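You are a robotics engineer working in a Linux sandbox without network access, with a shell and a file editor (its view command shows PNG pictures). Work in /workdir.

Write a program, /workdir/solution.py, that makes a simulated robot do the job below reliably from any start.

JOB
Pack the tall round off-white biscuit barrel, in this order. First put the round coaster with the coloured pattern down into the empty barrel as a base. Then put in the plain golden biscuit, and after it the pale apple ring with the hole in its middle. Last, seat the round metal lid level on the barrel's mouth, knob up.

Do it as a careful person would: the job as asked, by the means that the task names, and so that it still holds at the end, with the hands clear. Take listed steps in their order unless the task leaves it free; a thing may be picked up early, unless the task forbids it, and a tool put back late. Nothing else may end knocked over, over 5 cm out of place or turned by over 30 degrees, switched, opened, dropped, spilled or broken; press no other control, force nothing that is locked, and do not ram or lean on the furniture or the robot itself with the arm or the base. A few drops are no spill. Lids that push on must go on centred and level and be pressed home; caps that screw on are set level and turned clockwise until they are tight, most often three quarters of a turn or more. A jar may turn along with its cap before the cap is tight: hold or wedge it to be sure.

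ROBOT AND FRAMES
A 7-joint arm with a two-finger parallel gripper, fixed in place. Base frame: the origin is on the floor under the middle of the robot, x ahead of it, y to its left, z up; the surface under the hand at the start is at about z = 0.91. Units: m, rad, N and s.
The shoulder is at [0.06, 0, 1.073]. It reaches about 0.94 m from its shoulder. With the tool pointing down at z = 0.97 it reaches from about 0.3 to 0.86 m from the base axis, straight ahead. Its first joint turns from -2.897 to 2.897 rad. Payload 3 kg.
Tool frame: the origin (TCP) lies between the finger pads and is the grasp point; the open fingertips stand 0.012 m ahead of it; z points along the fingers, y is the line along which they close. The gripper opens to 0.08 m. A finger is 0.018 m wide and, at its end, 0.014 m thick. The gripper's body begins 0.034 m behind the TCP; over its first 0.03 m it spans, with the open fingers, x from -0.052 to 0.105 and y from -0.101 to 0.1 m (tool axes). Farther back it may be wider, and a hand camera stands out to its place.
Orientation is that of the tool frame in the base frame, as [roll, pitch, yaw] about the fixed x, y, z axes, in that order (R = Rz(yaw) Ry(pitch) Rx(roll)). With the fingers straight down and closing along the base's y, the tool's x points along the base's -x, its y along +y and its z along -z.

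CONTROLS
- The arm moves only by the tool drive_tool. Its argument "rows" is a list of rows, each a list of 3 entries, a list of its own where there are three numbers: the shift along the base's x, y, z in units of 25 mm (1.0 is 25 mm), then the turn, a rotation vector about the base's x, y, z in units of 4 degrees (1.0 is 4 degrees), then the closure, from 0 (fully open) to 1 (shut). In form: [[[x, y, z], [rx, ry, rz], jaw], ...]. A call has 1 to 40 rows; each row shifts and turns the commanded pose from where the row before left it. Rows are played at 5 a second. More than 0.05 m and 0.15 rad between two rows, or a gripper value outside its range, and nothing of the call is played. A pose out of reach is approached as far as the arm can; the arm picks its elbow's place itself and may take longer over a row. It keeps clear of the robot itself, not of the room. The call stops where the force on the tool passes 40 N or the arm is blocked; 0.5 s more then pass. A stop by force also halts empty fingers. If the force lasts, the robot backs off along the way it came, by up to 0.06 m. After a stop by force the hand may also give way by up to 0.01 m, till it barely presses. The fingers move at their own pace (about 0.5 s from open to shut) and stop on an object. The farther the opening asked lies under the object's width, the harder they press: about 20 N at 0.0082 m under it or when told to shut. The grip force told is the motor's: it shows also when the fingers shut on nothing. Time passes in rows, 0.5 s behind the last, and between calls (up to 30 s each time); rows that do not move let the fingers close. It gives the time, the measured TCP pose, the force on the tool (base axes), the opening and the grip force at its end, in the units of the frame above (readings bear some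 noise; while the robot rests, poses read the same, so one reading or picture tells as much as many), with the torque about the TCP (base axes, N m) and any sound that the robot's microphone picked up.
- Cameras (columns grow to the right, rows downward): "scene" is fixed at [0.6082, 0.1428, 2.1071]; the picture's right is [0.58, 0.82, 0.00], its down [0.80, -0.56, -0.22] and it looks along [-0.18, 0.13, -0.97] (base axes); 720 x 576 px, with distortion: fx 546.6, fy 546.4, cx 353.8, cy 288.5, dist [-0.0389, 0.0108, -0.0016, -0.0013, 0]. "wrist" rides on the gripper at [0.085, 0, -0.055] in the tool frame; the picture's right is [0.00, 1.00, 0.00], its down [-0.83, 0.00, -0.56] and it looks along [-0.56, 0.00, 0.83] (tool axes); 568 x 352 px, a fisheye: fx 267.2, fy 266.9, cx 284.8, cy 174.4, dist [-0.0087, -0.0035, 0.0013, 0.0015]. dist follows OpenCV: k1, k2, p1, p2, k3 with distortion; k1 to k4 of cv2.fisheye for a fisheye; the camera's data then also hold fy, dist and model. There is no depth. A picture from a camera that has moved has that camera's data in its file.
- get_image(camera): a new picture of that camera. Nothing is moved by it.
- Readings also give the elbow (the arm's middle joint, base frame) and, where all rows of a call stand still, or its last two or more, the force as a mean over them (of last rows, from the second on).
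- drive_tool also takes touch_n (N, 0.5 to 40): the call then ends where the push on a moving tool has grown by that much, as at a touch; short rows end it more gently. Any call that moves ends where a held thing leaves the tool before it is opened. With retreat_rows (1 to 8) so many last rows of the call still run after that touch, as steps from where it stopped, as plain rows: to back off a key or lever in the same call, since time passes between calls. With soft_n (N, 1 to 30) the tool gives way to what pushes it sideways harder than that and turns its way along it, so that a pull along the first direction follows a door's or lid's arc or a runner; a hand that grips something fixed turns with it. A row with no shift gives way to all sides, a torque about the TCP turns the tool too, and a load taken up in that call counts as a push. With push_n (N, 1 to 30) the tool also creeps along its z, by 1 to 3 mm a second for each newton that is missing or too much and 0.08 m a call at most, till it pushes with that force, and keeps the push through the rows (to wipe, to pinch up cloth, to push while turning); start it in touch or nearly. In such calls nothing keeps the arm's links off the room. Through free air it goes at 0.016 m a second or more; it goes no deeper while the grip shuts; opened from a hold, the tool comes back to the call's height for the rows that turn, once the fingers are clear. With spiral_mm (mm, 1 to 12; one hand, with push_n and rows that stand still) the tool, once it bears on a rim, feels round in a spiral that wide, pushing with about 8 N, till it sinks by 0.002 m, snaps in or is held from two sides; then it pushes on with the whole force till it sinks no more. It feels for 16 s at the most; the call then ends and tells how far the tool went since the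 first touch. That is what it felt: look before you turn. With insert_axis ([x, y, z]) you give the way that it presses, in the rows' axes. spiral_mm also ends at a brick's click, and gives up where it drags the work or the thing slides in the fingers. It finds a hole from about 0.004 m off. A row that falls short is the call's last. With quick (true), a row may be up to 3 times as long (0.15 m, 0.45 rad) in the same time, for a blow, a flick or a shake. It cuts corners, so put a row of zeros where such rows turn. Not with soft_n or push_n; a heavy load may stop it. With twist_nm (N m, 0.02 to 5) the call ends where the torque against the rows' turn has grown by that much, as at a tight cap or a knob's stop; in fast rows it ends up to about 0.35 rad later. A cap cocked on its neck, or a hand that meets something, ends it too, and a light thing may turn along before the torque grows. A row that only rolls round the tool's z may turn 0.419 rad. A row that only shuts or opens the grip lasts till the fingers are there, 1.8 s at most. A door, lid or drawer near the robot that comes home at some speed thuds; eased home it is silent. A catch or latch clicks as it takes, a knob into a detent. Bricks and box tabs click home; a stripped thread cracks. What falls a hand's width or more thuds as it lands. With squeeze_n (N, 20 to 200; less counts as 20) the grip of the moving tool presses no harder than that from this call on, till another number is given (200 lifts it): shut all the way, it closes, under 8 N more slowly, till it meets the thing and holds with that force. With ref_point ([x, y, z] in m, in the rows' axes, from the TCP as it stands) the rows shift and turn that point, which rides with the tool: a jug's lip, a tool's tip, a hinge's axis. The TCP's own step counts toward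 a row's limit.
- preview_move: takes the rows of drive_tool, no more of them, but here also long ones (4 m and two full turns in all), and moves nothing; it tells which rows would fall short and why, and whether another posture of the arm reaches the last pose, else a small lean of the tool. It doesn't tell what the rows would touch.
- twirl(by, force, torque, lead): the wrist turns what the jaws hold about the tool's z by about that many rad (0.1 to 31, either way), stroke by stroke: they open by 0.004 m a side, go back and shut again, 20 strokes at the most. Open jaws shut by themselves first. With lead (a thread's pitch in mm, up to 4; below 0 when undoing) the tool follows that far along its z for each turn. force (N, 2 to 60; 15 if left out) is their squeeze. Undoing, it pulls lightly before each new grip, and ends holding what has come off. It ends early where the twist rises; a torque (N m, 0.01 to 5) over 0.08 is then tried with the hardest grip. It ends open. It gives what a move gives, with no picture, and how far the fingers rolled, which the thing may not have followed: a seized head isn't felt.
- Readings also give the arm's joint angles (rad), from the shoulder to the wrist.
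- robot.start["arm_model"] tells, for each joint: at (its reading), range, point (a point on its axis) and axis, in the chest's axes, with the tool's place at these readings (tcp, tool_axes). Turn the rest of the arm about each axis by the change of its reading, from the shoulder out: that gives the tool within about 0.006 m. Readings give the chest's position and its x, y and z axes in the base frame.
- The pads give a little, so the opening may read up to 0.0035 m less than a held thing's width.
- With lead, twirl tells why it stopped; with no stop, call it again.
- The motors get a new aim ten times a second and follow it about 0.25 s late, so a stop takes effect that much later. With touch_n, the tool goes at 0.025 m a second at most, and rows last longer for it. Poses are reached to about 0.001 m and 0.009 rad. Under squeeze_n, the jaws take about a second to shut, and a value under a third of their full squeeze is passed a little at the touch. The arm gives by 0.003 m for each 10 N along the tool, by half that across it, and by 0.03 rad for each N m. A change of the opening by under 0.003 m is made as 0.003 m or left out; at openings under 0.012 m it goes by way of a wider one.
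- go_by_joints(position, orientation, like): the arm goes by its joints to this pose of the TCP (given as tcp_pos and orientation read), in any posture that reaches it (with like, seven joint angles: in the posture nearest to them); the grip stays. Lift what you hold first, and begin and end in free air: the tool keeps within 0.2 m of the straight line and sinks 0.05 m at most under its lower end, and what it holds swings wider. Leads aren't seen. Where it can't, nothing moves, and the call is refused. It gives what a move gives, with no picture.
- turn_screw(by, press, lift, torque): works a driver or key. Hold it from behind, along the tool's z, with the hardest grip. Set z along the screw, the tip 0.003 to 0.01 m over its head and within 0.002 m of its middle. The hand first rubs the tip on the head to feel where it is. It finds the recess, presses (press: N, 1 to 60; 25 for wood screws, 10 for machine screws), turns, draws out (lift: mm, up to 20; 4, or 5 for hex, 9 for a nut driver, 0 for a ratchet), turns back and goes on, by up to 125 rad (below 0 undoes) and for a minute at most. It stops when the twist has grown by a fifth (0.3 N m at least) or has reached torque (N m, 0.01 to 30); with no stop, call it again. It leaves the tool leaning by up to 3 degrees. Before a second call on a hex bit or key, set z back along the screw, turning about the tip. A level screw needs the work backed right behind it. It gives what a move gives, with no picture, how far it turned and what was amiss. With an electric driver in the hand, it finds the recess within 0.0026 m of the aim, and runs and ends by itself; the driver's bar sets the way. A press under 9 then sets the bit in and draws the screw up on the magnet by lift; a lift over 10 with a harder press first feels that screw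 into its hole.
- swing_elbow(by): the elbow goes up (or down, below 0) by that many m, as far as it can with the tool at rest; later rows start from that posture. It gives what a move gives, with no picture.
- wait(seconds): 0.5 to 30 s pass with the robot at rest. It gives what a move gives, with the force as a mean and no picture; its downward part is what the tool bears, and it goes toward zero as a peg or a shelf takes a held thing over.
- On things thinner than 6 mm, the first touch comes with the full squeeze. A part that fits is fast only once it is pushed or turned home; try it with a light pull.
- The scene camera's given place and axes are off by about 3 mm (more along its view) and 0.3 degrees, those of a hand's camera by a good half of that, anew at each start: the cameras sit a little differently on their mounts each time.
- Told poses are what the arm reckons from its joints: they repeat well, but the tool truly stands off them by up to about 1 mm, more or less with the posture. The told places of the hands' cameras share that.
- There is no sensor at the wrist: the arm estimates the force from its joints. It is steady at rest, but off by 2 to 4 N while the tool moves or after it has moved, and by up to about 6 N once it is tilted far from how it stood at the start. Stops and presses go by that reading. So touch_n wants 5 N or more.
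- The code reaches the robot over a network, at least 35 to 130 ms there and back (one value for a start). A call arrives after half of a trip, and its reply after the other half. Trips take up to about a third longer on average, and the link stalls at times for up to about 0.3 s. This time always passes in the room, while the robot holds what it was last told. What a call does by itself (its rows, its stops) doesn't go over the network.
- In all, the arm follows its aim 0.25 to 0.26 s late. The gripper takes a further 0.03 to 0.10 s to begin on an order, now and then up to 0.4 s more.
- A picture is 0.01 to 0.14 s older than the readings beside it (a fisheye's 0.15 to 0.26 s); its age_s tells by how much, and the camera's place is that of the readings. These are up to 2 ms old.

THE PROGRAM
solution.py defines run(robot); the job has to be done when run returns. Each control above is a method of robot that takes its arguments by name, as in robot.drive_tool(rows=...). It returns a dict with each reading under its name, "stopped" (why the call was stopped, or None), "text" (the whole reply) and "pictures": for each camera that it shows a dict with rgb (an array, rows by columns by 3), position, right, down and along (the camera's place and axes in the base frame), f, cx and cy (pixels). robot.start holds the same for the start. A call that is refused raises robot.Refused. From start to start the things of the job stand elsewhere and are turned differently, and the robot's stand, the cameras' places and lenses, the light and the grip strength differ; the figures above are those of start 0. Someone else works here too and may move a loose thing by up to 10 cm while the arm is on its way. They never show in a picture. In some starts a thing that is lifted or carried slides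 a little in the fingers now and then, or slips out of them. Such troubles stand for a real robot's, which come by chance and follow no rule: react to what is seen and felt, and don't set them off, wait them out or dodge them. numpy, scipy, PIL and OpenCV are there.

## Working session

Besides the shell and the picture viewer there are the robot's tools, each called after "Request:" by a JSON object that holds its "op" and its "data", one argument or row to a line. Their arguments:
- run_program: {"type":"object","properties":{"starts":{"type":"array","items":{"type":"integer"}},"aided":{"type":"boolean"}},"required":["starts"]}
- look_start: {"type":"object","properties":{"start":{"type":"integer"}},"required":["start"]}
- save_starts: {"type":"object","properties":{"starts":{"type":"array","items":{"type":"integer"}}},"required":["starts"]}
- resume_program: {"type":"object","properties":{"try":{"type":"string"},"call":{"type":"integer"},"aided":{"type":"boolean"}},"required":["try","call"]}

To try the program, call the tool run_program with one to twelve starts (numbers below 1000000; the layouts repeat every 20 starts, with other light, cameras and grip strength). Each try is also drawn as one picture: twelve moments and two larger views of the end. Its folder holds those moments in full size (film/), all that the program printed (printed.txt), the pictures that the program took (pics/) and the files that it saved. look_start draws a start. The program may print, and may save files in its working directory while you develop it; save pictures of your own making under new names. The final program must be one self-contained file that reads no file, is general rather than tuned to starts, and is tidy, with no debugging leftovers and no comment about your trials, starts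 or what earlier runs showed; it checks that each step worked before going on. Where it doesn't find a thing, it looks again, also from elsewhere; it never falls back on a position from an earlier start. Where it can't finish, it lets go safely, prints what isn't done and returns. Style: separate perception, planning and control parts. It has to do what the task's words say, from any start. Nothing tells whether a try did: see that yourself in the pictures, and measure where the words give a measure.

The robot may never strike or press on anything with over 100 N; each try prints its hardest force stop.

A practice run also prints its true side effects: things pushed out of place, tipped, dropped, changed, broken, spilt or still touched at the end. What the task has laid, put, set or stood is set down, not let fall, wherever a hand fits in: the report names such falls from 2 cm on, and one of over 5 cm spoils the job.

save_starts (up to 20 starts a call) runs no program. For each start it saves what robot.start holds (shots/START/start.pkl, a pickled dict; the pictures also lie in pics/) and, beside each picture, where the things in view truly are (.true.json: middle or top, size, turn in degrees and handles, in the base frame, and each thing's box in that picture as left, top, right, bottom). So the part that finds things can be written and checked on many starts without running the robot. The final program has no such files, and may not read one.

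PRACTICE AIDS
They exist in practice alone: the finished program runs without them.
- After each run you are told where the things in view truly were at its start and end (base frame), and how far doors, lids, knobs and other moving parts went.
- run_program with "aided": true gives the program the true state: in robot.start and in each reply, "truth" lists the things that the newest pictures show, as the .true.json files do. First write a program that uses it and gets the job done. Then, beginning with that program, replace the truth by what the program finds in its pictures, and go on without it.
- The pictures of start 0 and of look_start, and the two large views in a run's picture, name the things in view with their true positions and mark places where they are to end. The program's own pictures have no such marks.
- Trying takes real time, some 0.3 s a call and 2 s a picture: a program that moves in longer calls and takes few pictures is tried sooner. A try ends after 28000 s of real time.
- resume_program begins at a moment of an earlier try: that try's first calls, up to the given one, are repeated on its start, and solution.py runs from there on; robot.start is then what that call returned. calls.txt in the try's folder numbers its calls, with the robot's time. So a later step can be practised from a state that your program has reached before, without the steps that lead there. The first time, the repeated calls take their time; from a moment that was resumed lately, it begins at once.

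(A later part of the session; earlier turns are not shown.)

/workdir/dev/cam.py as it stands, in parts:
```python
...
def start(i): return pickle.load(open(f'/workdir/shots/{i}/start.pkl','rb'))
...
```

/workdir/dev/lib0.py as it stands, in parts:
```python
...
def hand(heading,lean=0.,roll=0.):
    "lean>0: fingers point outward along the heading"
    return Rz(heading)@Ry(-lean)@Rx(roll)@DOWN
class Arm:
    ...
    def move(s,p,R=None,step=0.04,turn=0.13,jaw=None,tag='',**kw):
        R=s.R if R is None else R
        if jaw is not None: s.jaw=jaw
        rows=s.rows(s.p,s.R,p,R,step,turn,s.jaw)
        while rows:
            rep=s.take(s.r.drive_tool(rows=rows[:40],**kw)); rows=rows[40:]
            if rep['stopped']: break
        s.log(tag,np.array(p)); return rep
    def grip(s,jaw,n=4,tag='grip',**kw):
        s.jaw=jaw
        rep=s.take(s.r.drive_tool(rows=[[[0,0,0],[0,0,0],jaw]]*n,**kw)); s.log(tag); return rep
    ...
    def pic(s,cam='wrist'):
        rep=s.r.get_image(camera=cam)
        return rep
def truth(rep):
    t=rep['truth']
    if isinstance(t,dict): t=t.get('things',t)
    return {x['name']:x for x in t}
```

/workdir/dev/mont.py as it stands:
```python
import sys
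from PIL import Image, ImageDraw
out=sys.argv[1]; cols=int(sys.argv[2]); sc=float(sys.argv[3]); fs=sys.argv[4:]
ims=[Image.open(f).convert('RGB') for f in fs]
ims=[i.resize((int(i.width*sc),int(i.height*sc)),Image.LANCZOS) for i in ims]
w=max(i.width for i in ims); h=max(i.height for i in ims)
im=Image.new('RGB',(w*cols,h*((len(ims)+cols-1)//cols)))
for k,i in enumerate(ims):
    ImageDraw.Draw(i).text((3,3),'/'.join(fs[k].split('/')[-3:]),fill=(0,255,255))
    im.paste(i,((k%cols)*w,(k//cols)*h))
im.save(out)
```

View /workdir/pics/a.png

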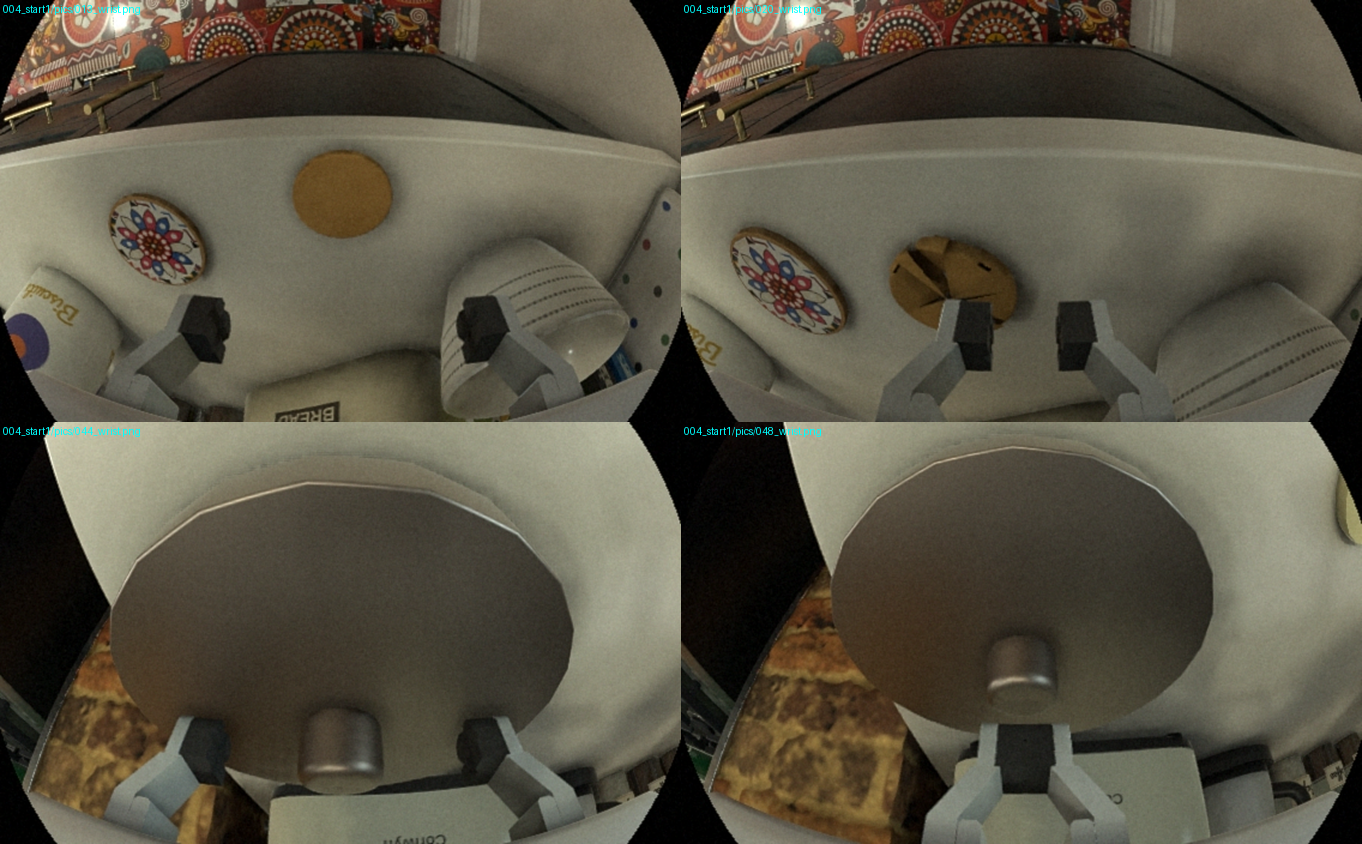

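```bash
cd /workdir/dev; cat > e3.py <<'EOF'
def run(robot):
    a=Arm(robot)
    def get(n):
        for cam in ('wrist','scene'):
            t=truth(a.pic(cam))
            if n in t: print(t[n]); return np.array(t[n]['centre'])
    def over(n,z,R):
        b=get(n)
        for i in range(4):
            a.move([b[0],b[1],z],R,tag='over')
            b2=get(n)
            if np.linalg.norm(b2-b)<0.003: return b2
            b=b2
    b=get('biscuit')
    a.move([b[0]-0.02,b[1],1.15],hand(0),tag='over')
    a.move([b[0]-0.02,b[1],1.03],hand(0),tag='over')
    b=over('biscuit',0.945,hand(0))
    a.move([b[0],b[1],0.924],hand(0),step=0.004,tag='down',touch_n=5)
    get('biscuit')
    a.grip(1,6,squeeze_n=20)
    a.move(a.p+[0,0,0.03],step=0.01,tag='lift')
    get('biscuit')
    a.move([b[0],b[1],1.13],tag='lift')
    k=get('biscuit barrel')
    a.move([k[0]-0.05,k[1],1.125],hand(0),tag='carry')
    k=over('biscuit barrel',1.118,hand(0))
    a.move([k[0],k[1],1.08],hand(0),step=0.01,tag='in')
    a.move([k[0],k[1],1.059],hand(0),step=0.004,tag='in',touch_n=5)
    a.pic()
    a.grip(0.0,4)
    get('biscuit')
    a.move([k[0],k[1],1.12],hand(0,0.1),step=0.02,tag='out')
    a.move([k[0]-0.15,k[1],1.14],hand(0,0.1),tag='out')
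    get('biscuit')
    l=get('biscuit barrel lid')
    a.move([l[0]-0.03,l[1],1.1],hand(0,0.2),tag='over')
    l=over('biscuit barrel lid',0.99,hand(0,0.2))
    a.move([l[0],l[1],0.94],hand(0,0.2),step=0.004,tag='touch',touch_n=5)
    a.move(a.p+[0,0,0.002],tag='off')
    a.pic()
    a.grip(1,6,squeeze_n=200)
    z=a.p[2]
    a.move(a.p+[0,0,0.03],step=0.01,tag='lift')
    get('biscuit barrel lid')
    if a.rep['width']<0.01: return
    a.move([l[0],l[1],z+0.19],tag='lift')
    k=get('biscuit barrel')
    a.move([k[0]-0.05,k[1]-0.15,z+0.19],tag='carry')
    a.pic()
    a.move([k[0],k[1],z+0.19],tag='carry')
    get('biscuit barrel lid')
    a.move([k[0],k[1],z+0.14],tag='seat',step=0.003,touch_n=6)
    get('biscuit barrel lid')
    a.move(a.p+[0,0,-0.03],tag='seat',step=0.003,touch_n=15)
    get('biscuit barrel lid')
    a.grip(0,4)
    a.move(a.p+[-0.02,0,0.04],tag='off')
    a.move(a.p+[-0.15,0,0.0],tag='off')
    get('biscuit barrel lid')
EOF
cat lib0.py e3.py > ../solution.py
cat > show.sh <<'EOF'
#!/bin/bash
sed -e 's/ q=.*//' -e "s/'size.*'yaw'//" -e 's/; the commanded pose.*//' -e 's/ err=.*o=/ o=/' $1/printed.txt | grep -v -e '^      \[\]' -e "^      \['mean force[^,]*,[^,]*,[^,]*$" | cut -c1-220
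EOF
chmod +x show.sh
```

```text
(no output)
```

Request:
{"op": "run_program", "data": {
  "starts": [1],
  "aided": true
}}

```text
start 1: the program ran to its end; ended at 55 s after 50 calls; force stops 0; side effects: none; picture: runs/005_start1/film.png
truly, at the start (base frame, m): coaster middle [0.601, 0.208, 0.913], turned 140.0 degrees; biscuit barrel middle [0.686, 0.016, 1.0], turned 7.0 degrees; biscuit middle [0.519, 0.358, 0.914], turned 14.0 degrees; apple ring middle [0.526, -0.29, 0.914], turned -136.0 degrees; biscuit barrel lid middle [0.618, -0.466, 0.934], turned -41.0 degrees
truly, at the end (base frame, m): coaster middle [0.601, 0.208, 0.913], turned 140.0 degrees; biscuit barrel middle [0.686, 0.016, 1.0], turned 7.0 degrees; apple ring middle [0.526, -0.29, 0.914], turned -136.0 degrees; biscuit barrel lid middle [0.687, 0.016, 1.106], turned -44.0 degrees
truly, parts that move: corner cupboard door turns from 0 (shut) to 82 (open) degrees: 0 at the start, 0 to 0 on the way, 0 at the end; kettle switch turns from 0 (shut) to 14 (open) degrees: 0 at the start, 0 to 0 on the way, 0 at the end; top alcove drawer slides from 0 (shut) to 400 (open) mm: 0 at the start, 0 to 0 on the way, 0 at the end; toaster lever slides from 0 (shut) to 70 (open) mm: -0 at the start, -0 to -0 on the way, -0 at the end; toaster cancel button slides from 0 (shut) to 2 (open) mm: -0 at the start, -0 to -0 on the way, -0 at the end; kettle lid turns from 0 (shut) to 82 (open) degrees: -0 at the start, -0 to -0 on the way, -0 at the end
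, 0.148, 0.18], 'yaw': 7.0, 'tilt': 0, 'foot_top_z': [0.91, 1.09]}
[44.7] carry p=[ 0.636  -0.1341  1.1438] err=[ 0.     -0.0001  0.0015] o=[-3.14, 0.204, 3.141] F=[0.3, -0.6, -1.0] w=0.0251 g=32.6 stop=None q=[-0.162, -0.019, -0.079, 1.958, 0.052, 1.005, -0.264]
      []
[46.3] carry p=[0.6859 0.0162 1.1417] err=[-0.0001  0.0002 -0.0006] o=[-3.138, 0.203, 3.14] F=[0.8, -2.3, 0.9] w=0.0247 g=33.1 stop=None q=[-0.021, 0.086, 0.052, 1.834, -0.016, 1.019, 0.037]
      []
{'name': 'biscuit barrel lid', 'centre': [0.686, 0.017, 1.117], 'size': [0.154, 0.154, 0.048], 'yaw': -44.0, 'tilt': 0, 'foot_top_z': [1.093, 1.141], 'handles': [[0.686, 0.017, 1.132]]}
[48.6] seat p=[0.686  0.0156 1.1306] err=[ 0.     -0.0004  0.0383] o=[-3.14, 0.204, 3.141] F=[-0.8, -2.1, 1.3] w=0.0243 g=32.6 stop=stopped in row 7: the force on the tool changed by as much as was asked; the commanded pose now lies on the row's line, as far along as the tool got q=[-0.023, 0.091, 0.051, 1.857, -0.014, 0.99, 0.035]
      []
{'name': 'biscuit barrel lid', 'centre': [0.687, 0.016, 1.106], 'size': [0.154, 0.154, 0.048], 'yaw': -44.0, 'tilt': 0, 'foot_top_z': [1.082, 1.13], 'handles': [[0.687, 0.016, 1.121]]}
[50.4] seat p=[0.686  0.0156 1.1306] err=[0.   0.   0.03] o=[-3.14, 0.204, 3.141] F=[-0.7, -1.6, 1.7] w=0.0243 g=33.0 stop=stopped in row 5: the force on the tool changed by as much as was asked; the commanded pose now lies on the row's line, as far along as the tool got q=[-0.023, 0.091, 0.051, 1.857, -0.014, 0.991, 0.035]
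      []
{'name': 'biscuit barrel lid', 'centre': [0.687, 0.016, 1.106], 'size': [0.154, 0.154, 0.048], 'yaw': -44.0, 'tilt': 0, 'foot_top_z': [1.082, 1.13], 'handles': [[0.687, 0.016, 1.121]]}
[52.6] grip p=[0.686  0.0156 1.1306] err=None o=[-3.14, 0.204, 3.141] F=[-0.1, -1.6, 1.1] w=0.0798 g=0.1 stop=None q=[-0.023, 0.091, 0.051, 1.857, -0.014, 0.991, 0.035]
      ['mean force: [-0.15, -1.54, 1.11]']
[53.6] off p=[0.6657 0.0151 1.17  ] err=[-0.0003 -0.0005 -0.0006] o=[-3.14, 0.204, 3.141] F=[1.2, -2.1, -1.7] w=0.0798 g=0.0 stop=None q=[-0.023, 0.012, 0.051, 1.854, -0.009, 1.072, 0.031]
      []
[55.1] off p=[0.5157 0.0154 1.1695] err=[ 0.      0.0003 -0.0005] o=[-3.14, 0.206, 3.141] F=[1.1, -1.2, -1.2] w=0.0798 g=0.1 stop=None q=[-0.014, -0.452, 0.044, 2.334, 0.014, 1.054, 0.023]
      []
{'name': 'biscuit barrel lid', 'centre': [0.687, 0.016, 1.106], 'size': [0.154, 0.154, 0.048], 'yaw': -44.0, 'tilt': 0, 'foot_top_z': [1.082, 1.13], 'handles': [[0.687, 0.016, 1.121]]}
```

```bash
cd /workdir; dev/show.sh runs/005_start1 | head -48; ls runs/005_start1/pics/*.png | tr '\n' ' '
```

```text
{'name': 'biscuit', 'centre': [0.519, 0.358, 0.914], : 14.0, 'tilt': 0, 'foot_top_z': [0.91, 0.918]}
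[3.3] over p=[0.4982 0.3577 1.1504] o=[-3.14, 0.0, 3.141] F=[0.4, -1.1, -0.7] w=0.0802 g=0.0 stop=None
[4.8] over p=[0.4989 0.3581 1.0296] o=[3.142, 0.0, 3.141] F=[0.2, -1.4, 0.0] w=0.0802 g=0.2 stop=None
{'name': 'biscuit', 'centre': [0.519, 0.358, 0.914], : 14.0, 'tilt': 0, 'foot_top_z': [0.91, 0.918]}
[6.2] over p=[0.5195 0.3585 0.945 ] o=[3.142, 0.0, 3.141] F=[-0.6, -1.9, -1.7] w=0.0802 g=0.0 stop=None
{'name': 'biscuit', 'centre': [0.519, 0.358, 0.914], : 14.0, 'tilt': 0, 'foot_top_z': [0.91, 0.918]}
[8.3] down p=[0.5191 0.3573 0.9243] o=[3.142, 0.0, 3.141] F=[-0.1, -0.7, 0.3] w=0.0802 g=0.0 stop=None
{'name': 'biscuit', 'centre': [0.519, 0.358, 0.914], : 14.0, 'tilt': 0, 'foot_top_z': [0.91, 0.918]}
[10.9] grip p=[0.5191 0.3572 0.9241] o=[3.142, 0.0, 3.141] F=[-0.2, -0.8, 0.2] w=0.0604 g=20.0 stop=None
[12.4] lift p=[0.519  0.3573 0.954 ] o=[3.142, 0.0, 3.141] F=[0.8, -1.6, -1.7] w=0.0604 g=20.1 stop=None
{'name': 'biscuit', 'centre': [0.519, 0.358, 0.944], : 14.0, 'tilt': 0, 'foot_top_z': [0.94, 0.948]}
[14.2] lift p=[0.5186 0.3573 1.1308] o=[-3.14, 0.0, 3.141] F=[-1.8, -0.4, -2.5] w=0.0604 g=19.2 stop=None
{'name': 'biscuit barrel', 'centre': [0.686, 0.016, 1.0], : 7.0, 'tilt': 0, 'foot_top_z': [0.91, 1.09]}
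[17.1] carry p=[0.6361 0.016  1.1244] o=[3.142, 0.0, 3.141] F=[-1.0, -0.7, 0.2] w=0.0604 g=19.5 stop=None
{'name': 'biscuit barrel', 'centre': [0.686, 0.016, 1.0], : 7.0, 'tilt': 0, 'foot_top_z': [0.91, 1.09]}
[18.3] over p=[0.6863 0.0165 1.1181] o=[3.142, 0.0, 3.141] F=[-0.9, -0.4, 0.1] w=0.0604 g=19.5 stop=None
{'name': 'biscuit barrel', 'centre': [0.686, 0.016, 1.0], : 7.0, 'tilt': 0, 'foot_top_z': [0.91, 1.09]}
[19.9] in p=[0.6859 0.0166 1.0798] o=[3.142, 0.0, 3.141] F=[1.0, -2.6, 0.2] w=0.0604 g=19.6 stop=None
[21.8] in p=[0.6856 0.0156 1.059 ] o=[3.142, 0.0, 3.141] F=[0.6, -2.5, 0.3] w=0.0604 g=19.5 stop=None
[23.6] grip p=[0.6856 0.0157 1.0592] o=[3.142, 0.0, 3.141] F=[0.6, -2.6, 0.4] w=0.0794 g=0.1 stop=None
      ['mean force: [0.63, -2.54, 0.37]', 'heard: thud']
{'name': 'biscuit', 'centre': [0.686, 0.016, 0.918], : 14.0, 'tilt': 0, 'foot_top_z': [0.914, 0.922]}
[25.3] out p=[0.6862 0.016  1.1197] o=[3.137, 0.098, -3.134] F=[-1.1, -2.3, -0.9] w=0.0794 g=0.1 stop=None
[26.8] out p=[0.536  0.0162 1.1394] o=[3.14, 0.106, 3.142] F=[0.6, -1.8, -0.9] w=0.0794 g=0.0 stop=None
{'name': 'biscuit', 'centre': [0.686, 0.016, 0.918], : 14.0, 'tilt': 0, 'foot_top_z': [0.914, 0.922]}
{'name': 'biscuit barrel lid', 'centre': [0.618, -0.466, 0.934], : -41.0, 'tilt': 0, 'foot_top_z': [0.91, 0.958], 'handles': [[0.618, -0.466, 0.949]]}
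[30.3] over p=[ 0.5885 -0.4664  1.1003] o=[-3.14, 0.192, 3.138] F=[0.4, -1.5, 0.6] w=0.0794 g=0.0 stop=None
{'name': 'biscuit barrel lid', 'centre': [0.618, -0.466, 0.934], : -41.0, 'tilt': 0, 'foot_top_z': [0.91, 0.958], 'handles': [[0.618, -0.466, 0.949]]}
[31.8] over p=[ 0.6175 -0.4665  0.9917] o=[-3.142, 0.201, -3.14] F=[0.6, -0.3, -0.1] w=0.0794 g=0.0 stop=None
{'name': 'biscuit barrel lid', 'centre': [0.618, -0.466, 0.934], : -41.0, 'tilt': 0, 'foot_top_z': [0.91, 0.958], 'handles': [[0.618, -0.466, 0.949]]}
[35.1] touch p=[ 0.6175 -0.4663  0.9498] o=[-3.142, 0.201, -3.138] F=[0.9, -0.3, -0.2] w=0.0794 g=0.0 stop=stopped in row 13: the force on the tool changed by as much as was asked
[36.0] off p=[ 0.6174 -0.4663  0.9525] o=[-3.142, 0.203, -3.138] F=[1.1, -0.7, -1.9] w=0.0794 g=0.2 stop=None
[38.4] grip p=[ 0.6174 -0.4663  0.9523] o=[-3.142, 0.203, 3.136] F=[0.5, -0.6, 0.2] w=0.0251 g=33.4 stop=None
[39.9] lift p=[ 0.6174 -0.4657  0.9822] o=[-3.142, 0.202, 3.134] F=[0.1, -2.2, -2.4] w=0.0251 g=32.9 stop=None
{'name': 'biscuit barrel lid', 'centre': [0.618, -0.466, 0.964], : -41.0, 'tilt': 0, 'foot_top_z': [0.94, 0.988], 'handles': [[0.618, -0.466, 0.979]]}
[41.8] lift p=[ 0.6181 -0.4664  1.1406] o=[3.14, 0.199, 3.135] F=[0.9, -2.0, -1.1] w=0.0251 g=33.3 stop=None
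{'name': 'biscuit barrel', 'centre': [0.686, 0.016, 1.0], : 7.0, 'tilt': 0, 'foot_top_z': [0.91, 1.09]}
[44.7] carry p=[ 0.636  -0.1341  1.1438] o=[-3.14, 0.204, 3.141] F=[0.3, -0.6, -1.0] w=0.0251 g=32.6 stop=None
[46.3] carry p=[0.6859 0.0162 1.1417] o=[-3.138, 0.203, 3.14] F=[0.8, -2.3, 0.9] w=0.0247 g=33.1 stop=None
{'name': 'biscuit barrel lid', 'centre': [0.686, 0.017, 1.117], : -44.0, 'tilt': 0, 'foot_top_z': [1.093, 1.141], 'handles': [[0.686, 0.017, 1.132]]}
[48.6] seat p=[0.686  0.0156 1.1306] o=[-3.14, 0.204, 3.141] F=[-0.8, -2.1, 1.3] w=0.0243 g=32.6 stop=stopped in row 7: the force on the tool changed by as much as was asked
{'name': 'biscuit barrel lid', 'centre': [0.687, 0.016, 1.106], : -44.0, 'tilt': 0, 'foot_top_z': [1.082, 1.13], 'handles': [[0.687, 0.016, 1.121]]}
[50.4] seat p=[0.686  0.0156 1.1306] o=[-3.14, 0.204, 3.141] F=[-0.7, -1.6, 1.7] w=0.0243 g=33.0 stop=stopped in row 5: the force on the tool changed by as much as was asked
{'name': 'biscuit barrel lid', 'centre': [0.687, 0.016, 1.106], : -44.0, 'tilt': 0, 'foot_top_z': [1.082, 1.13], 'handles': [[0.687, 0.016, 1.121]]}
[52.6] grip p=[0.686  0.0156 1.1306] o=[-3.14, 0.204, 3.141] F=[-0.1, -1.6, 1.1] w=0.0798 g=0.1 stop=None
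[53.6] off p=[0.6657 0.0151 1.17  ] o=[-3.14, 0.204, 3.141] F=[1.2, -2.1, -1.7] w=0.0798 g=0.0 stop=None
[55.1] off p=[0.5157 0.0154 1.1695] o=[-3.14, 0.206, 3.141] F=[1.1, -1.2, -1.2] w=0.0798 g=0.1 stop=None
{'name': 'biscuit barrel lid', 'centre': [0.687, 0.016, 1.106], : -44.0, 'tilt': 0, 'foot_top_z': [1.082, 1.13], 'handles': [[0.687, 0.016, 1.121]]}
runs/005_start1/pics/000_scene.png runs/005_start1/pics/000_wrist.png runs/005_start1/pics/001_wrist.png runs/005_start1/pics/004_wrist.png runs/005_start1/pics/007_wrist.png runs/005_start1/pics/009_wrist.png runs/005_start1/pics/013_wrist.png runs/005_start1/pics/015_wrist.png runs/005_start1/pics/017_wrist.png runs/005_start1/pics/020_wrist.png runs/005_start1/pics/023_wrist.png runs/005_start1/pics/026_wrist.png runs/005_start1/pics/029_wrist.png runs/005_start1/pics/030_wrist.png runs/005_start1/pics/033_wrist.png runs/005_start1/pics/035_wrist.png runs/005_start1/pics/039_wrist.png runs/005_start1/pics/042_wrist.png runs/005_start1/pics/045_wrist.png runs/005_start1/pics/047_wrist.png runs/005_start1/pics/049_wrist.png runs/005_start1/pics/052_wrist.png runs/005_start1/pics/054_wrist.png runs/005_start1/pics/059_wrist.png 
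```

```bash
cd /workdir; python3 -c "
from PIL import Image
a=Image.open('runs/003_start1/pics/003_wrist.png').crop((160,150,360,260)).resize((800,440),Image.BICUBIC); a.save('pics/z.png')"; ls runs/005_start1/pics/*_wrist.png | tail -3; python3 dev/mont.py pics/a.png 2 1.1 runs/005_start1/pics/{009,020,026,030,045,047,054,059}_wrist.png
```

```text
runs/005_start1/pics/052_wrist.png
runs/005_start1/pics/054_wrist.png
runs/005_start1/pics/059_wrist.png
```

View /workdir/pics/z.png

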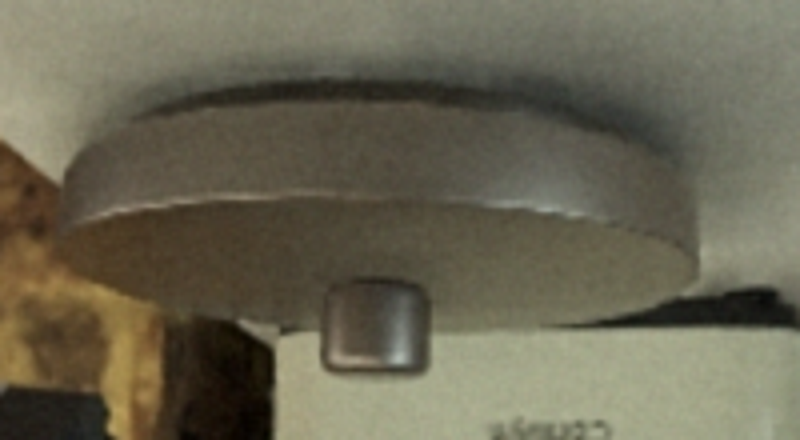

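View /workdir/pics/a.png

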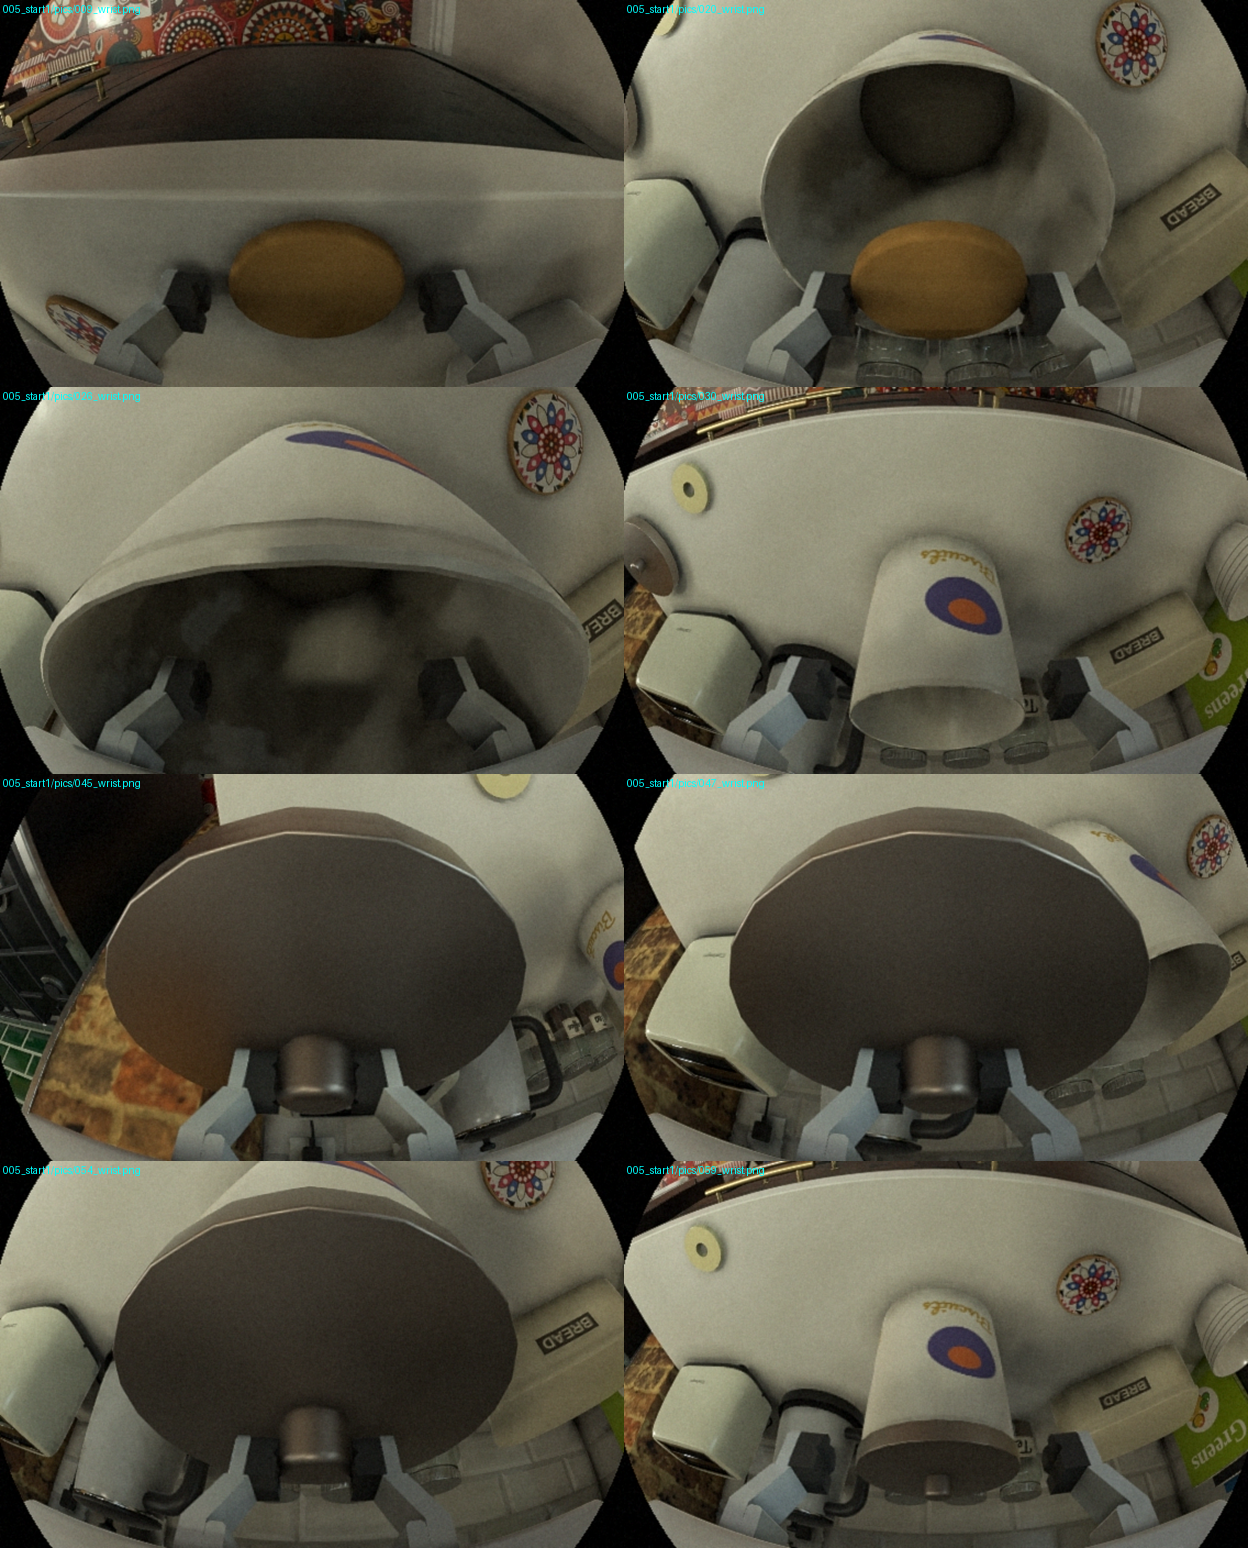

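```bash
cd /workdir/dev; cat > kin.py <<'EOF'
import numpy as np
from scipy.spatial.transform import Rotation as Rot
from scipy.optimize import least_squares
def rot(axis,a):
    x,y,z=axis; K=np.array([[0,-z,y],[z,0,-x],[-y,x,0]]); return np.eye(3)+np.sin(a)*K+(1-np.cos(a))*K@K
class Kin:
    def __init__(s,start):
        m=start['arm_model']; C=np.array(start['chest axes']).T; o=np.array(start['chest position'])
        s.q0=np.array(m['at']); s.lim=np.array(m['range'])
        s.pt=np.array(m['point'])@C.T+o; ax=np.array(m['axis'])@C.T; s.ax=ax/np.linalg.norm(ax,axis=1,keepdims=True)
        s.tcp=C@np.array(m['tcp'])+o; u,_,vt=np.linalg.svd(C@np.array(m['tool_axes']).T); s.R=u@vt
    def fk(s,q):
        R=np.eye(3); t=np.zeros(3); pts=[];axs=[]
        for k in range(7):
            p=R@s.pt[k]+t; a=R@s.ax[k]; pts.append(p); axs.append(a)
            Q=rot(a,q[k]-s.q0[k]); R=Q@R; t=Q@(t-p)+p
        return R@s.tcp+t,R@s.R,np.array(pts),np.array(axs)
    def ik(s,p,R,seed,pref=None,w=0.02,margin=0.1):
        pref=seed if pref is None else pref
        def f(q):
            a,b,_,_=s.fk(q)
            return np.r_[(a-p)*10,Rot.from_matrix(b@R.T).as_rotvec()*2,w*(q-pref)]
        lo,hi=s.lim[:,0]+margin,s.lim[:,1]-margin
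        r=least_squares(f,np.clip(seed,lo+1e-3,hi-1e-3),bounds=(lo,hi))
        return r.x,np.linalg.norm(r.fun[:6])
EOF
cat > k1.py <<'EOF'
from kin import *; from cam import *; from lib0 import *
np.set_printoptions(precision=2,suppress=True,linewidth=200)
K=Kin(start(1))
print(K.fk([-0.293, 0.168, -0.599, 2.201, 1.023, 0.649, -1.667])[0],[ 0.4673,-0.4363,0.9911])
rng=np.random.default_rng(0)
def pinchR(h,pitch,side):
    z=np.array([np.cos(h)*np.cos(pitch),np.sin(h)*np.cos(pitch),-np.sin(pitch)])
    x=side*np.array([-np.sin(h),np.cos(h),0]); return np.array([x,np.cross(z,x),z]).T
for a,d,t in [(0,0.48,0.06),(0,0.48,0.2)]:
  for g in (-45,-25,0,30):
    for side in (-1,1):
        R=pinchR(a+np.radians(g),0.1,side); p=np.array([d-0.023,t,0.92])
        sols=[]
        for k in range(12):
            q=rng.uniform(K.lim[:,0],K.lim[:,1])
            def f(q):
                A,B,pts,_=K.fk(q); u=(q-K.lim.mean(1))/(np.diff(K.lim)[:,0]/2)
                return np.r_[(A-p)*10,Rot.from_matrix(B@R.T).as_rotvec()*2,0.03*u**3]
            r=least_squares(f,q,bounds=(K.lim[:,0],K.lim[:,1]))
            if np.linalg.norm(r.fun[:6])<0.01 and not any(np.abs(r.x-s).max()<0.3 for s in sols): sols.append(r.x)
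        for q in sols:
            m=np.minimum(q-K.lim[:,0],K.lim[:,1]-q).min(); pts=K.fk(q)[2]
            if m>0.1: print(d,t,g,side,q,'margin %.2f'%m,'elbow',pts[3],'wrist',pts[4])
EOF
python3 k1.py
```

```text
[ 0.47 -0.44  0.99] [0.4673, -0.4363, 0.9911]
0.48 0.06 -45 -1 [ 0.91  0.14 -0.25  2.74 -1.66  1.41  1.31] margin 0.29 elbow [0.15 0.08 1.37] wrist [0.3  0.18 1.03]
0.48 0.06 -45 -1 [-1.04 -0.79  1.77  2.76 -1.32  0.73  1.26] margin 0.28 elbow [0.01 0.24 1.28] wrist [0.3  0.18 1.02]
0.48 0.06 -45 1 [ 1.01  0.15 -0.36  2.74 -1.66  1.39 -1.83] margin 0.29 elbow [0.15 0.09 1.37] wrist [0.3  0.18 1.03]
0.48 0.06 -45 1 [-1.09 -0.66  1.8   2.75 -1.39  0.84 -1.85] margin 0.29 elbow [0.03 0.22 1.31] wrist [0.3  0.18 1.02]
0.48 0.06 -25 -1 [ 0.85  0.03 -0.3   2.91 -2.13  1.35  1.4 ] margin 0.12 elbow [0.14 0.05 1.39] wrist [0.27 0.13 1.03]
0.48 0.06 -25 -1 [-1.07 -0.39  1.71  2.88 -2.01  1.03  1.56] margin 0.16 elbow [0.07 0.16 1.36] wrist [0.28 0.14 1.03]
0.48 0.06 -25 1 [ 2.16  0.9  -1.43  2.83 -1.93  0.59 -1.37] margin 0.21 elbow [-0.01  0.26  1.26] wrist [0.29 0.16 1.03]
0.48 0.06 -25 1 [-0.97 -0.96  1.72  2.82 -1.93  0.54 -1.34] margin 0.21 elbow [-0.02  0.27  1.24] wrist [0.29 0.16 1.03]
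0.48 0.06 0 1 [-0.97 -1.06  1.84  2.93 -2.56  0.82 -0.68] margin 0.11 elbow [-0.04  0.28  1.21] wrist [0.26 0.13 1.  ]
0.48 0.06 30 -1 [ 1.25 -1.07 -1.78  2.85  2.31  0.58  0.92] margin 0.19 elbow [ 0.05 -0.3   1.21] wrist [ 0.31 -0.09  1.01]
0.48 0.06 30 1 [-1.87  0.97  1.38  2.87  2.29  0.65 -2.14] margin 0.17 elbow [ 0.06 -0.28  1.24] wrist [ 0.31 -0.08  1.01]
0.48 0.06 30 1 [ 1.27 -0.97 -1.76  2.87  2.29  0.65 -2.13] margin 0.17 elbow [ 0.06 -0.28  1.24] wrist [ 0.31 -0.08  1.01]
0.48 0.2 -45 -1 [ 1.13  0.32 -0.2   2.45 -1.36  1.48  1.19] margin 0.58 elbow [0.15 0.15 1.35] wrist [0.29 0.32 1.02]
0.48 0.2 -45 -1 [-0.94 -0.91  1.9   2.52 -0.82  0.84  0.9 ] margin 0.52 elbow [-0.03  0.26  1.25] wrist [0.28 0.3  1.01]
0.48 0.2 -45 1 [-2.67 -0.35 -2.67  2.45 -1.47  1.67 -1.93] margin 0.19 elbow [0.2  0.11 1.34] wrist [0.3  0.32 1.02]
0.48 0.2 -45 1 [-1.   -0.8   1.95  2.5  -0.93  0.92 -2.17] margin 0.53 elbow [-0.01  0.25  1.27] wrist [0.28 0.31 1.01]
0.48 0.2 -45 1 [ 0.87  0.31  0.07  2.45 -1.41  1.55 -1.94] margin 0.59 elbow [0.17 0.14 1.35] wrist [0.29 0.32 1.02]
0.48 0.2 -25 -1 [ 0.97  0.19 -0.07  2.65 -1.76  1.39  1.28] margin 0.39 elbow [0.14 0.11 1.37] wrist [0.27 0.26 1.02]
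0.48 0.2 -25 -1 [-2.69 -0.21 -2.7   2.66 -1.81  1.49  1.26] margin 0.16 elbow [0.17 0.09 1.37] wrist [0.27 0.26 1.02]
0.48 0.2 -25 1 [ 1.14  0.2  -0.24  2.65 -1.75  1.36 -1.86] margin 0.39 elbow [0.14 0.12 1.37] wrist [0.27 0.26 1.02]
0.48 0.2 -25 1 [-0.89 -0.79  1.83  2.65 -1.44  0.72 -1.84] margin 0.39 elbow [-0.03  0.24  1.28] wrist [0.27 0.26 1.02]
0.48 0.2 0 -1 [-0.7  -1.56  1.86  2.58 -2.56  0.17 -3.51] margin 0.14 elbow [-0.13  0.27  1.05] wrist [0.25 0.28 0.97]
0.48 0.2 0 1 [-0.82 -0.91  1.77  2.73 -2.21  0.64 -1.18] margin 0.31 elbow [-0.06  0.25  1.25] wrist [0.26 0.23 1.02]
0.48 0.2 30 -1 [ 1.75 -1.12 -1.87  2.84  2.72  0.94  0.57] margin 0.15 elbow [ 0.19 -0.28  1.19] wrist [0.32 0.04 0.99]
0.48 0.2 30 -1 [ 2.4   1.43 -1.15  2.85 -2.73  0.99 -3.37] margin 0.13 elbow [-0.12  0.27  1.08] wrist [0.24 0.17 0.96]
0.48 0.2 30 1 [-1.37  1.04  1.29  2.85  2.73  0.98 -2.49] margin 0.13 elbow [ 0.2  -0.26  1.21] wrist [0.32 0.04 0.99]
0.48 0.2 30 1 [ 1.77 -1.04 -1.85  2.85  2.73  0.97 -2.49] margin 0.14 elbow [ 0.19 -0.26  1.21] wrist [0.32 0.04 0.99]
```

```bash
cd /workdir/dev; cat > e4.py <<'EOF'
def getter(a):
    def get(n):
        for cam in ('wrist','scene'):
            t=truth(a.pic(cam))
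            if n in t: print(t[n]); return np.array(t[n]['centre'])
    return get
def run(robot):
    a=Arm(robot); get=getter(a); D=0.48
    c=get('coaster')
    a.move([c[0]-0.03,c[1],1.15],hand(0),tag='over')
    a.move([c[0]-0.03,c[1],1.0],hand(0),tag='over',jaw=0.7)
    while True:
        a.move([c[0]+0.018,c[1],0.945],tag='near')
        c2=get('coaster')
        if np.linalg.norm(c2-c)<0.003: break
        c=c2
    a.move([c[0]+0.018,c[1],0.92],tag='touch',step=0.003,touch_n=5)
    zt=a.p[2]
    a.move(a.p+[D+0.012-c[0],0,0],step=0.008,tag='drag',push_n=6)
    get('coaster')
    a.move(a.p+[0,0,0.02],tag='up',step=0.01)
    a.move(a.p+[0,0,0.07],tag='up',jaw=0.5)
    c=get('coaster')
    g=np.radians(35)
    R=hand(np.pi/2-g,0,-np.pi/2+0.05)
    print(R)
    z=R[:,2];x=R[:,0]
    p=c-0.036*z+0.010*x; p[2]=zt-0.012-0.003+0.004
    a.move(p-0.05*z+[0,0,0.15],hand(np.pi/2-g),tag='stage')
    a.move(p-0.05*z+[0,0,0.13],R,tag='roll')
    a.move(p-0.05*z,R,tag='low')
    get('coaster')
    a.move(p,R,step=0.005,tag='in',touch_n=8)
    get('coaster'); a.pic('scene')
    a.grip(1,5)
    get('coaster')
    a.move(a.p+[0,0,0.02],step=0.01,tag='lift')
    get('coaster')
    a.move(a.p+[0,0,0.25],tag='lift')
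    al=np.radians(25)
    R=hand(np.pi/2,0,-al)
    a.move([a.p[0],a.p[1],1.21],R,tag='turn')
    k=get('biscuit barrel'); get('coaster')
    u=-0.02
    a.move([k[0]-0.06,k[1],1.2],tag='carry')
    a.move([k[0]+u,k[1]-0.01,1.19],tag='carry')
    get('coaster')
    a.move([k[0]+u,k[1]-0.01,1.12],step=0.015,tag='in')
    a.move([k[0]+u,k[1]-0.01,1.06],step=0.004,tag='in',touch_n=5)
    a.move(a.p+[0,0,0.003],tag='off')
    get('coaster')
    a.grip(0.6,4)
    get('coaster')
    a.move(a.p+[0,0,0.05],tag='out')
    a.move([k[0]-0.02,k[1],1.14],hand(0,0.0),tag='out')
    get('coaster'); a.pic('scene')
EOF
python3 -c "
from lib0 import *
print(hand(np.pi/2-0.6,0,-np.pi/2+0.05).round(2)); print(hand(np.pi/2,0,-0.4).round(2))"
cat lib0.py e4.py > ../solution.py
```

```text
[[-0.56 -0.04  0.82]
 [-0.83  0.03 -0.56]
 [ 0.   -1.   -0.05]]
[[-0.   -0.92  0.39]
 [-1.    0.   -0.  ]
 [ 0.   -0.39 -0.92]]
```

Request:
{"op": "run_program", "data": {
  "starts": [1],
  "aided": true
}}

```text
start 1: the program ran to its end; ended at 50 s after 39 calls; force stops 0; side effects: none; picture: runs/006_start1/film.png
truly, at the start (base frame, m): coaster middle [0.601, 0.208, 0.913], turned 140.0 degrees; biscuit barrel middle [0.686, 0.016, 1.0], turned 7.0 degrees; biscuit middle [0.519, 0.358, 0.914], turned 14.0 degrees; apple ring middle [0.526, -0.29, 0.914], turned -136.0 degrees; biscuit barrel lid middle [0.618, -0.466, 0.934], turned -41.0 degrees
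truly, at the end (base frame, m): coaster middle [0.664, 0.01, 0.917], turned 170.0 degrees; biscuit barrel middle [0.682, 0.015, 1.0], turned 8.0 degrees; biscuit middle [0.519, 0.358, 0.914], turned 14.0 degrees; apple ring middle [0.526, -0.29, 0.914], turned -136.0 degrees; biscuit barrel lid middle [0.618, -0.466, 0.934], turned -41.0 degrees; lid middle [0.95, 0.065, 1.054], turned -90.0 degrees; lid middle [0.95, -0.04, 1.054], turned -90.0 degrees; kettle lid middle [0.904, -0.214, 1.125], turned to -0.0 degrees (shut 0.0, open 82.0); screw-top storage jar middle [0.95, 0.065, 0.984], turned -90.0 degrees; lid middle [0.95, 0.17, 1.054], turned -90.0 degrees; screw-top storage jar middle [0.95, -0.04, 0.984], turned -90.0 degrees; kettle middle [0.895, -0.187, 1.024], turned 110.0 degrees; screw-top storage jar middle [0.95, 0.17, 0.984], turned -90.0 degrees; kettle base middle [0.906, -0.217, 0.921], turned 110.0 degrees; bread tin lid middle [0.83, 0.37, 1.007], turned -55.0 degrees; bread tin middle [0.83, 0.37, 0.957], turned -55.0 degrees
truly, parts that move: corner cupboard door turns from 0 (shut) to 82 (open) degrees: 0 at the start, 0 to 0 on the way, 0 at the end; kettle lid turns from 0 (shut) to 82 (open) degrees: -0 at the start, -0 to -0 on the way, -0 at the end; kettle switch turns from 0 (shut) to 14 (open) degrees: 0 at the start, 0 to 0 on the way, 0 at the end; top alcove drawer slides from 0 (shut) to 400 (open) mm: 0 at the start, 0 to 0 on the way, 0 at the end
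ot_top_z': [0.91, 1.09]}
{'name': 'coaster', 'centre': [0.473, 0.23, 1.176], 'size': [0.092, 0.092, 0.006], 'yaw': 169.0, 'tilt': 65, 'foot_top_z': [1.13, 1.222]}
[36.3] carry p=[0.6267 0.0154 1.2   ] err=[ 0.0007 -0.0006  0.    ] o=[-2.702, -0.004, -1.573] F=[-1.2, -1.9, -1.3] w=0.0061 g=33.1 stop=None q=[0.48, -0.248, -0.415, 2.131, -0.176, 0.805, -1.421]
      []
[37.4] carry p=[0.6658 0.0069 1.1902] err=[-0.0002  0.0009  0.0002] o=[-2.702, -0.005, -1.573] F=[0.2, -1.4, -0.2] w=0.0061 g=32.8 stop=None q=[0.487, -0.117, -0.456, 2.028, -0.093, 0.778, -1.496]
      []
{'name': 'coaster', 'centre': [0.681, 0.017, 1.157], 'size': [0.092, 0.092, 0.006], 'yaw': 168.0, 'tilt': 65, 'foot_top_z': [1.11, 1.204]}
[39.2] in p=[0.6655 0.0054 1.1194] err=[-0.0005 -0.0006 -0.0006] o=[-2.702, -0.005, -1.573] F=[0.3, -2.0, 1.7] w=0.0061 g=32.7 stop=None q=[0.476, -0.061, -0.461, 2.157, -0.065, 0.6, -1.515]
      []
[42.5] in p=[0.6654 0.0059 1.0771] err=[-0.0006 -0.0001  0.0171] o=[-2.702, -0.005, -1.573] F=[0.4, -1.1, 1.2] w=0.0061 g=33.4 stop=stopped in row 13: the force on the tool changed by as much as was asked; the commanded pose now lies on the row's line, as far along as the tool got q=[0.469, -0.009, -0.459, 2.217, -0.026, 0.492, -1.539]
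      []
[43.3] off p=[0.6655 0.0059 1.0801] err=[0.0001 0.     0.    ] o=[-2.702, -0.004, -1.573] F=[0.4, -1.8, -0.8] w=0.0061 g=33.1 stop=None q=[0.469, -0.012, -0.459, 2.213, -0.03, 0.499, -1.538]
      []
{'name': 'coaster', 'centre': [0.681, 0.016, 1.047], 'size': [0.092, 0.092, 0.006], 'yaw': 168.0, 'tilt': 65, 'foot_top_z': [1.0, 1.094]}
[45.1] grip p=[0.6656 0.006  1.0802] err=None o=[-2.703, -0.005, -1.573] F=[1.3, -1.1, 0.7] w=0.0319 g=0.1 stop=None q=[0.469, -0.012, -0.459, 2.211, -0.03, 0.503, -1.536]
      ['mean force: [1.08, -1.33, 0.3]', 'heard: thud']
{'name': 'coaster', 'centre': [0.664, 0.01, 0.917], 'size': [0.092, 0.092, 0.006], 'yaw': 170.0, 'tilt': 0, 'foot_top_z': [0.914, 0.92]}
[46.4] out p=[0.6654 0.0058 1.1299] err=[-0.0002 -0.0002 -0.0003] o=[-2.702, -0.005, -1.573] F=[1.4, -2.1, 0.9] w=0.0319 g=0.0 stop=None q=[0.463, -0.072, -0.447, 2.142, -0.07, 0.627, -1.511]
      []
[49.8] out p=[0.6657 0.0166 1.1401] err=[-0.0003  0.0006  0.0001] o=[-3.14, 0.007, 3.138] F=[-0.5, -3.4, -0.4] w=0.0319 g=0.1 stop=None q=[0.415, 0.148, -0.415, 1.717, 0.061, 1.281, -0.01]
      []
{'name': 'coaster', 'centre': [0.664, 0.01, 0.917], 'size': [0.092, 0.092, 0.006], 'yaw': 170.0, 'tilt': 0, 'foot_top_z': [0.914, 0.92]}
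```

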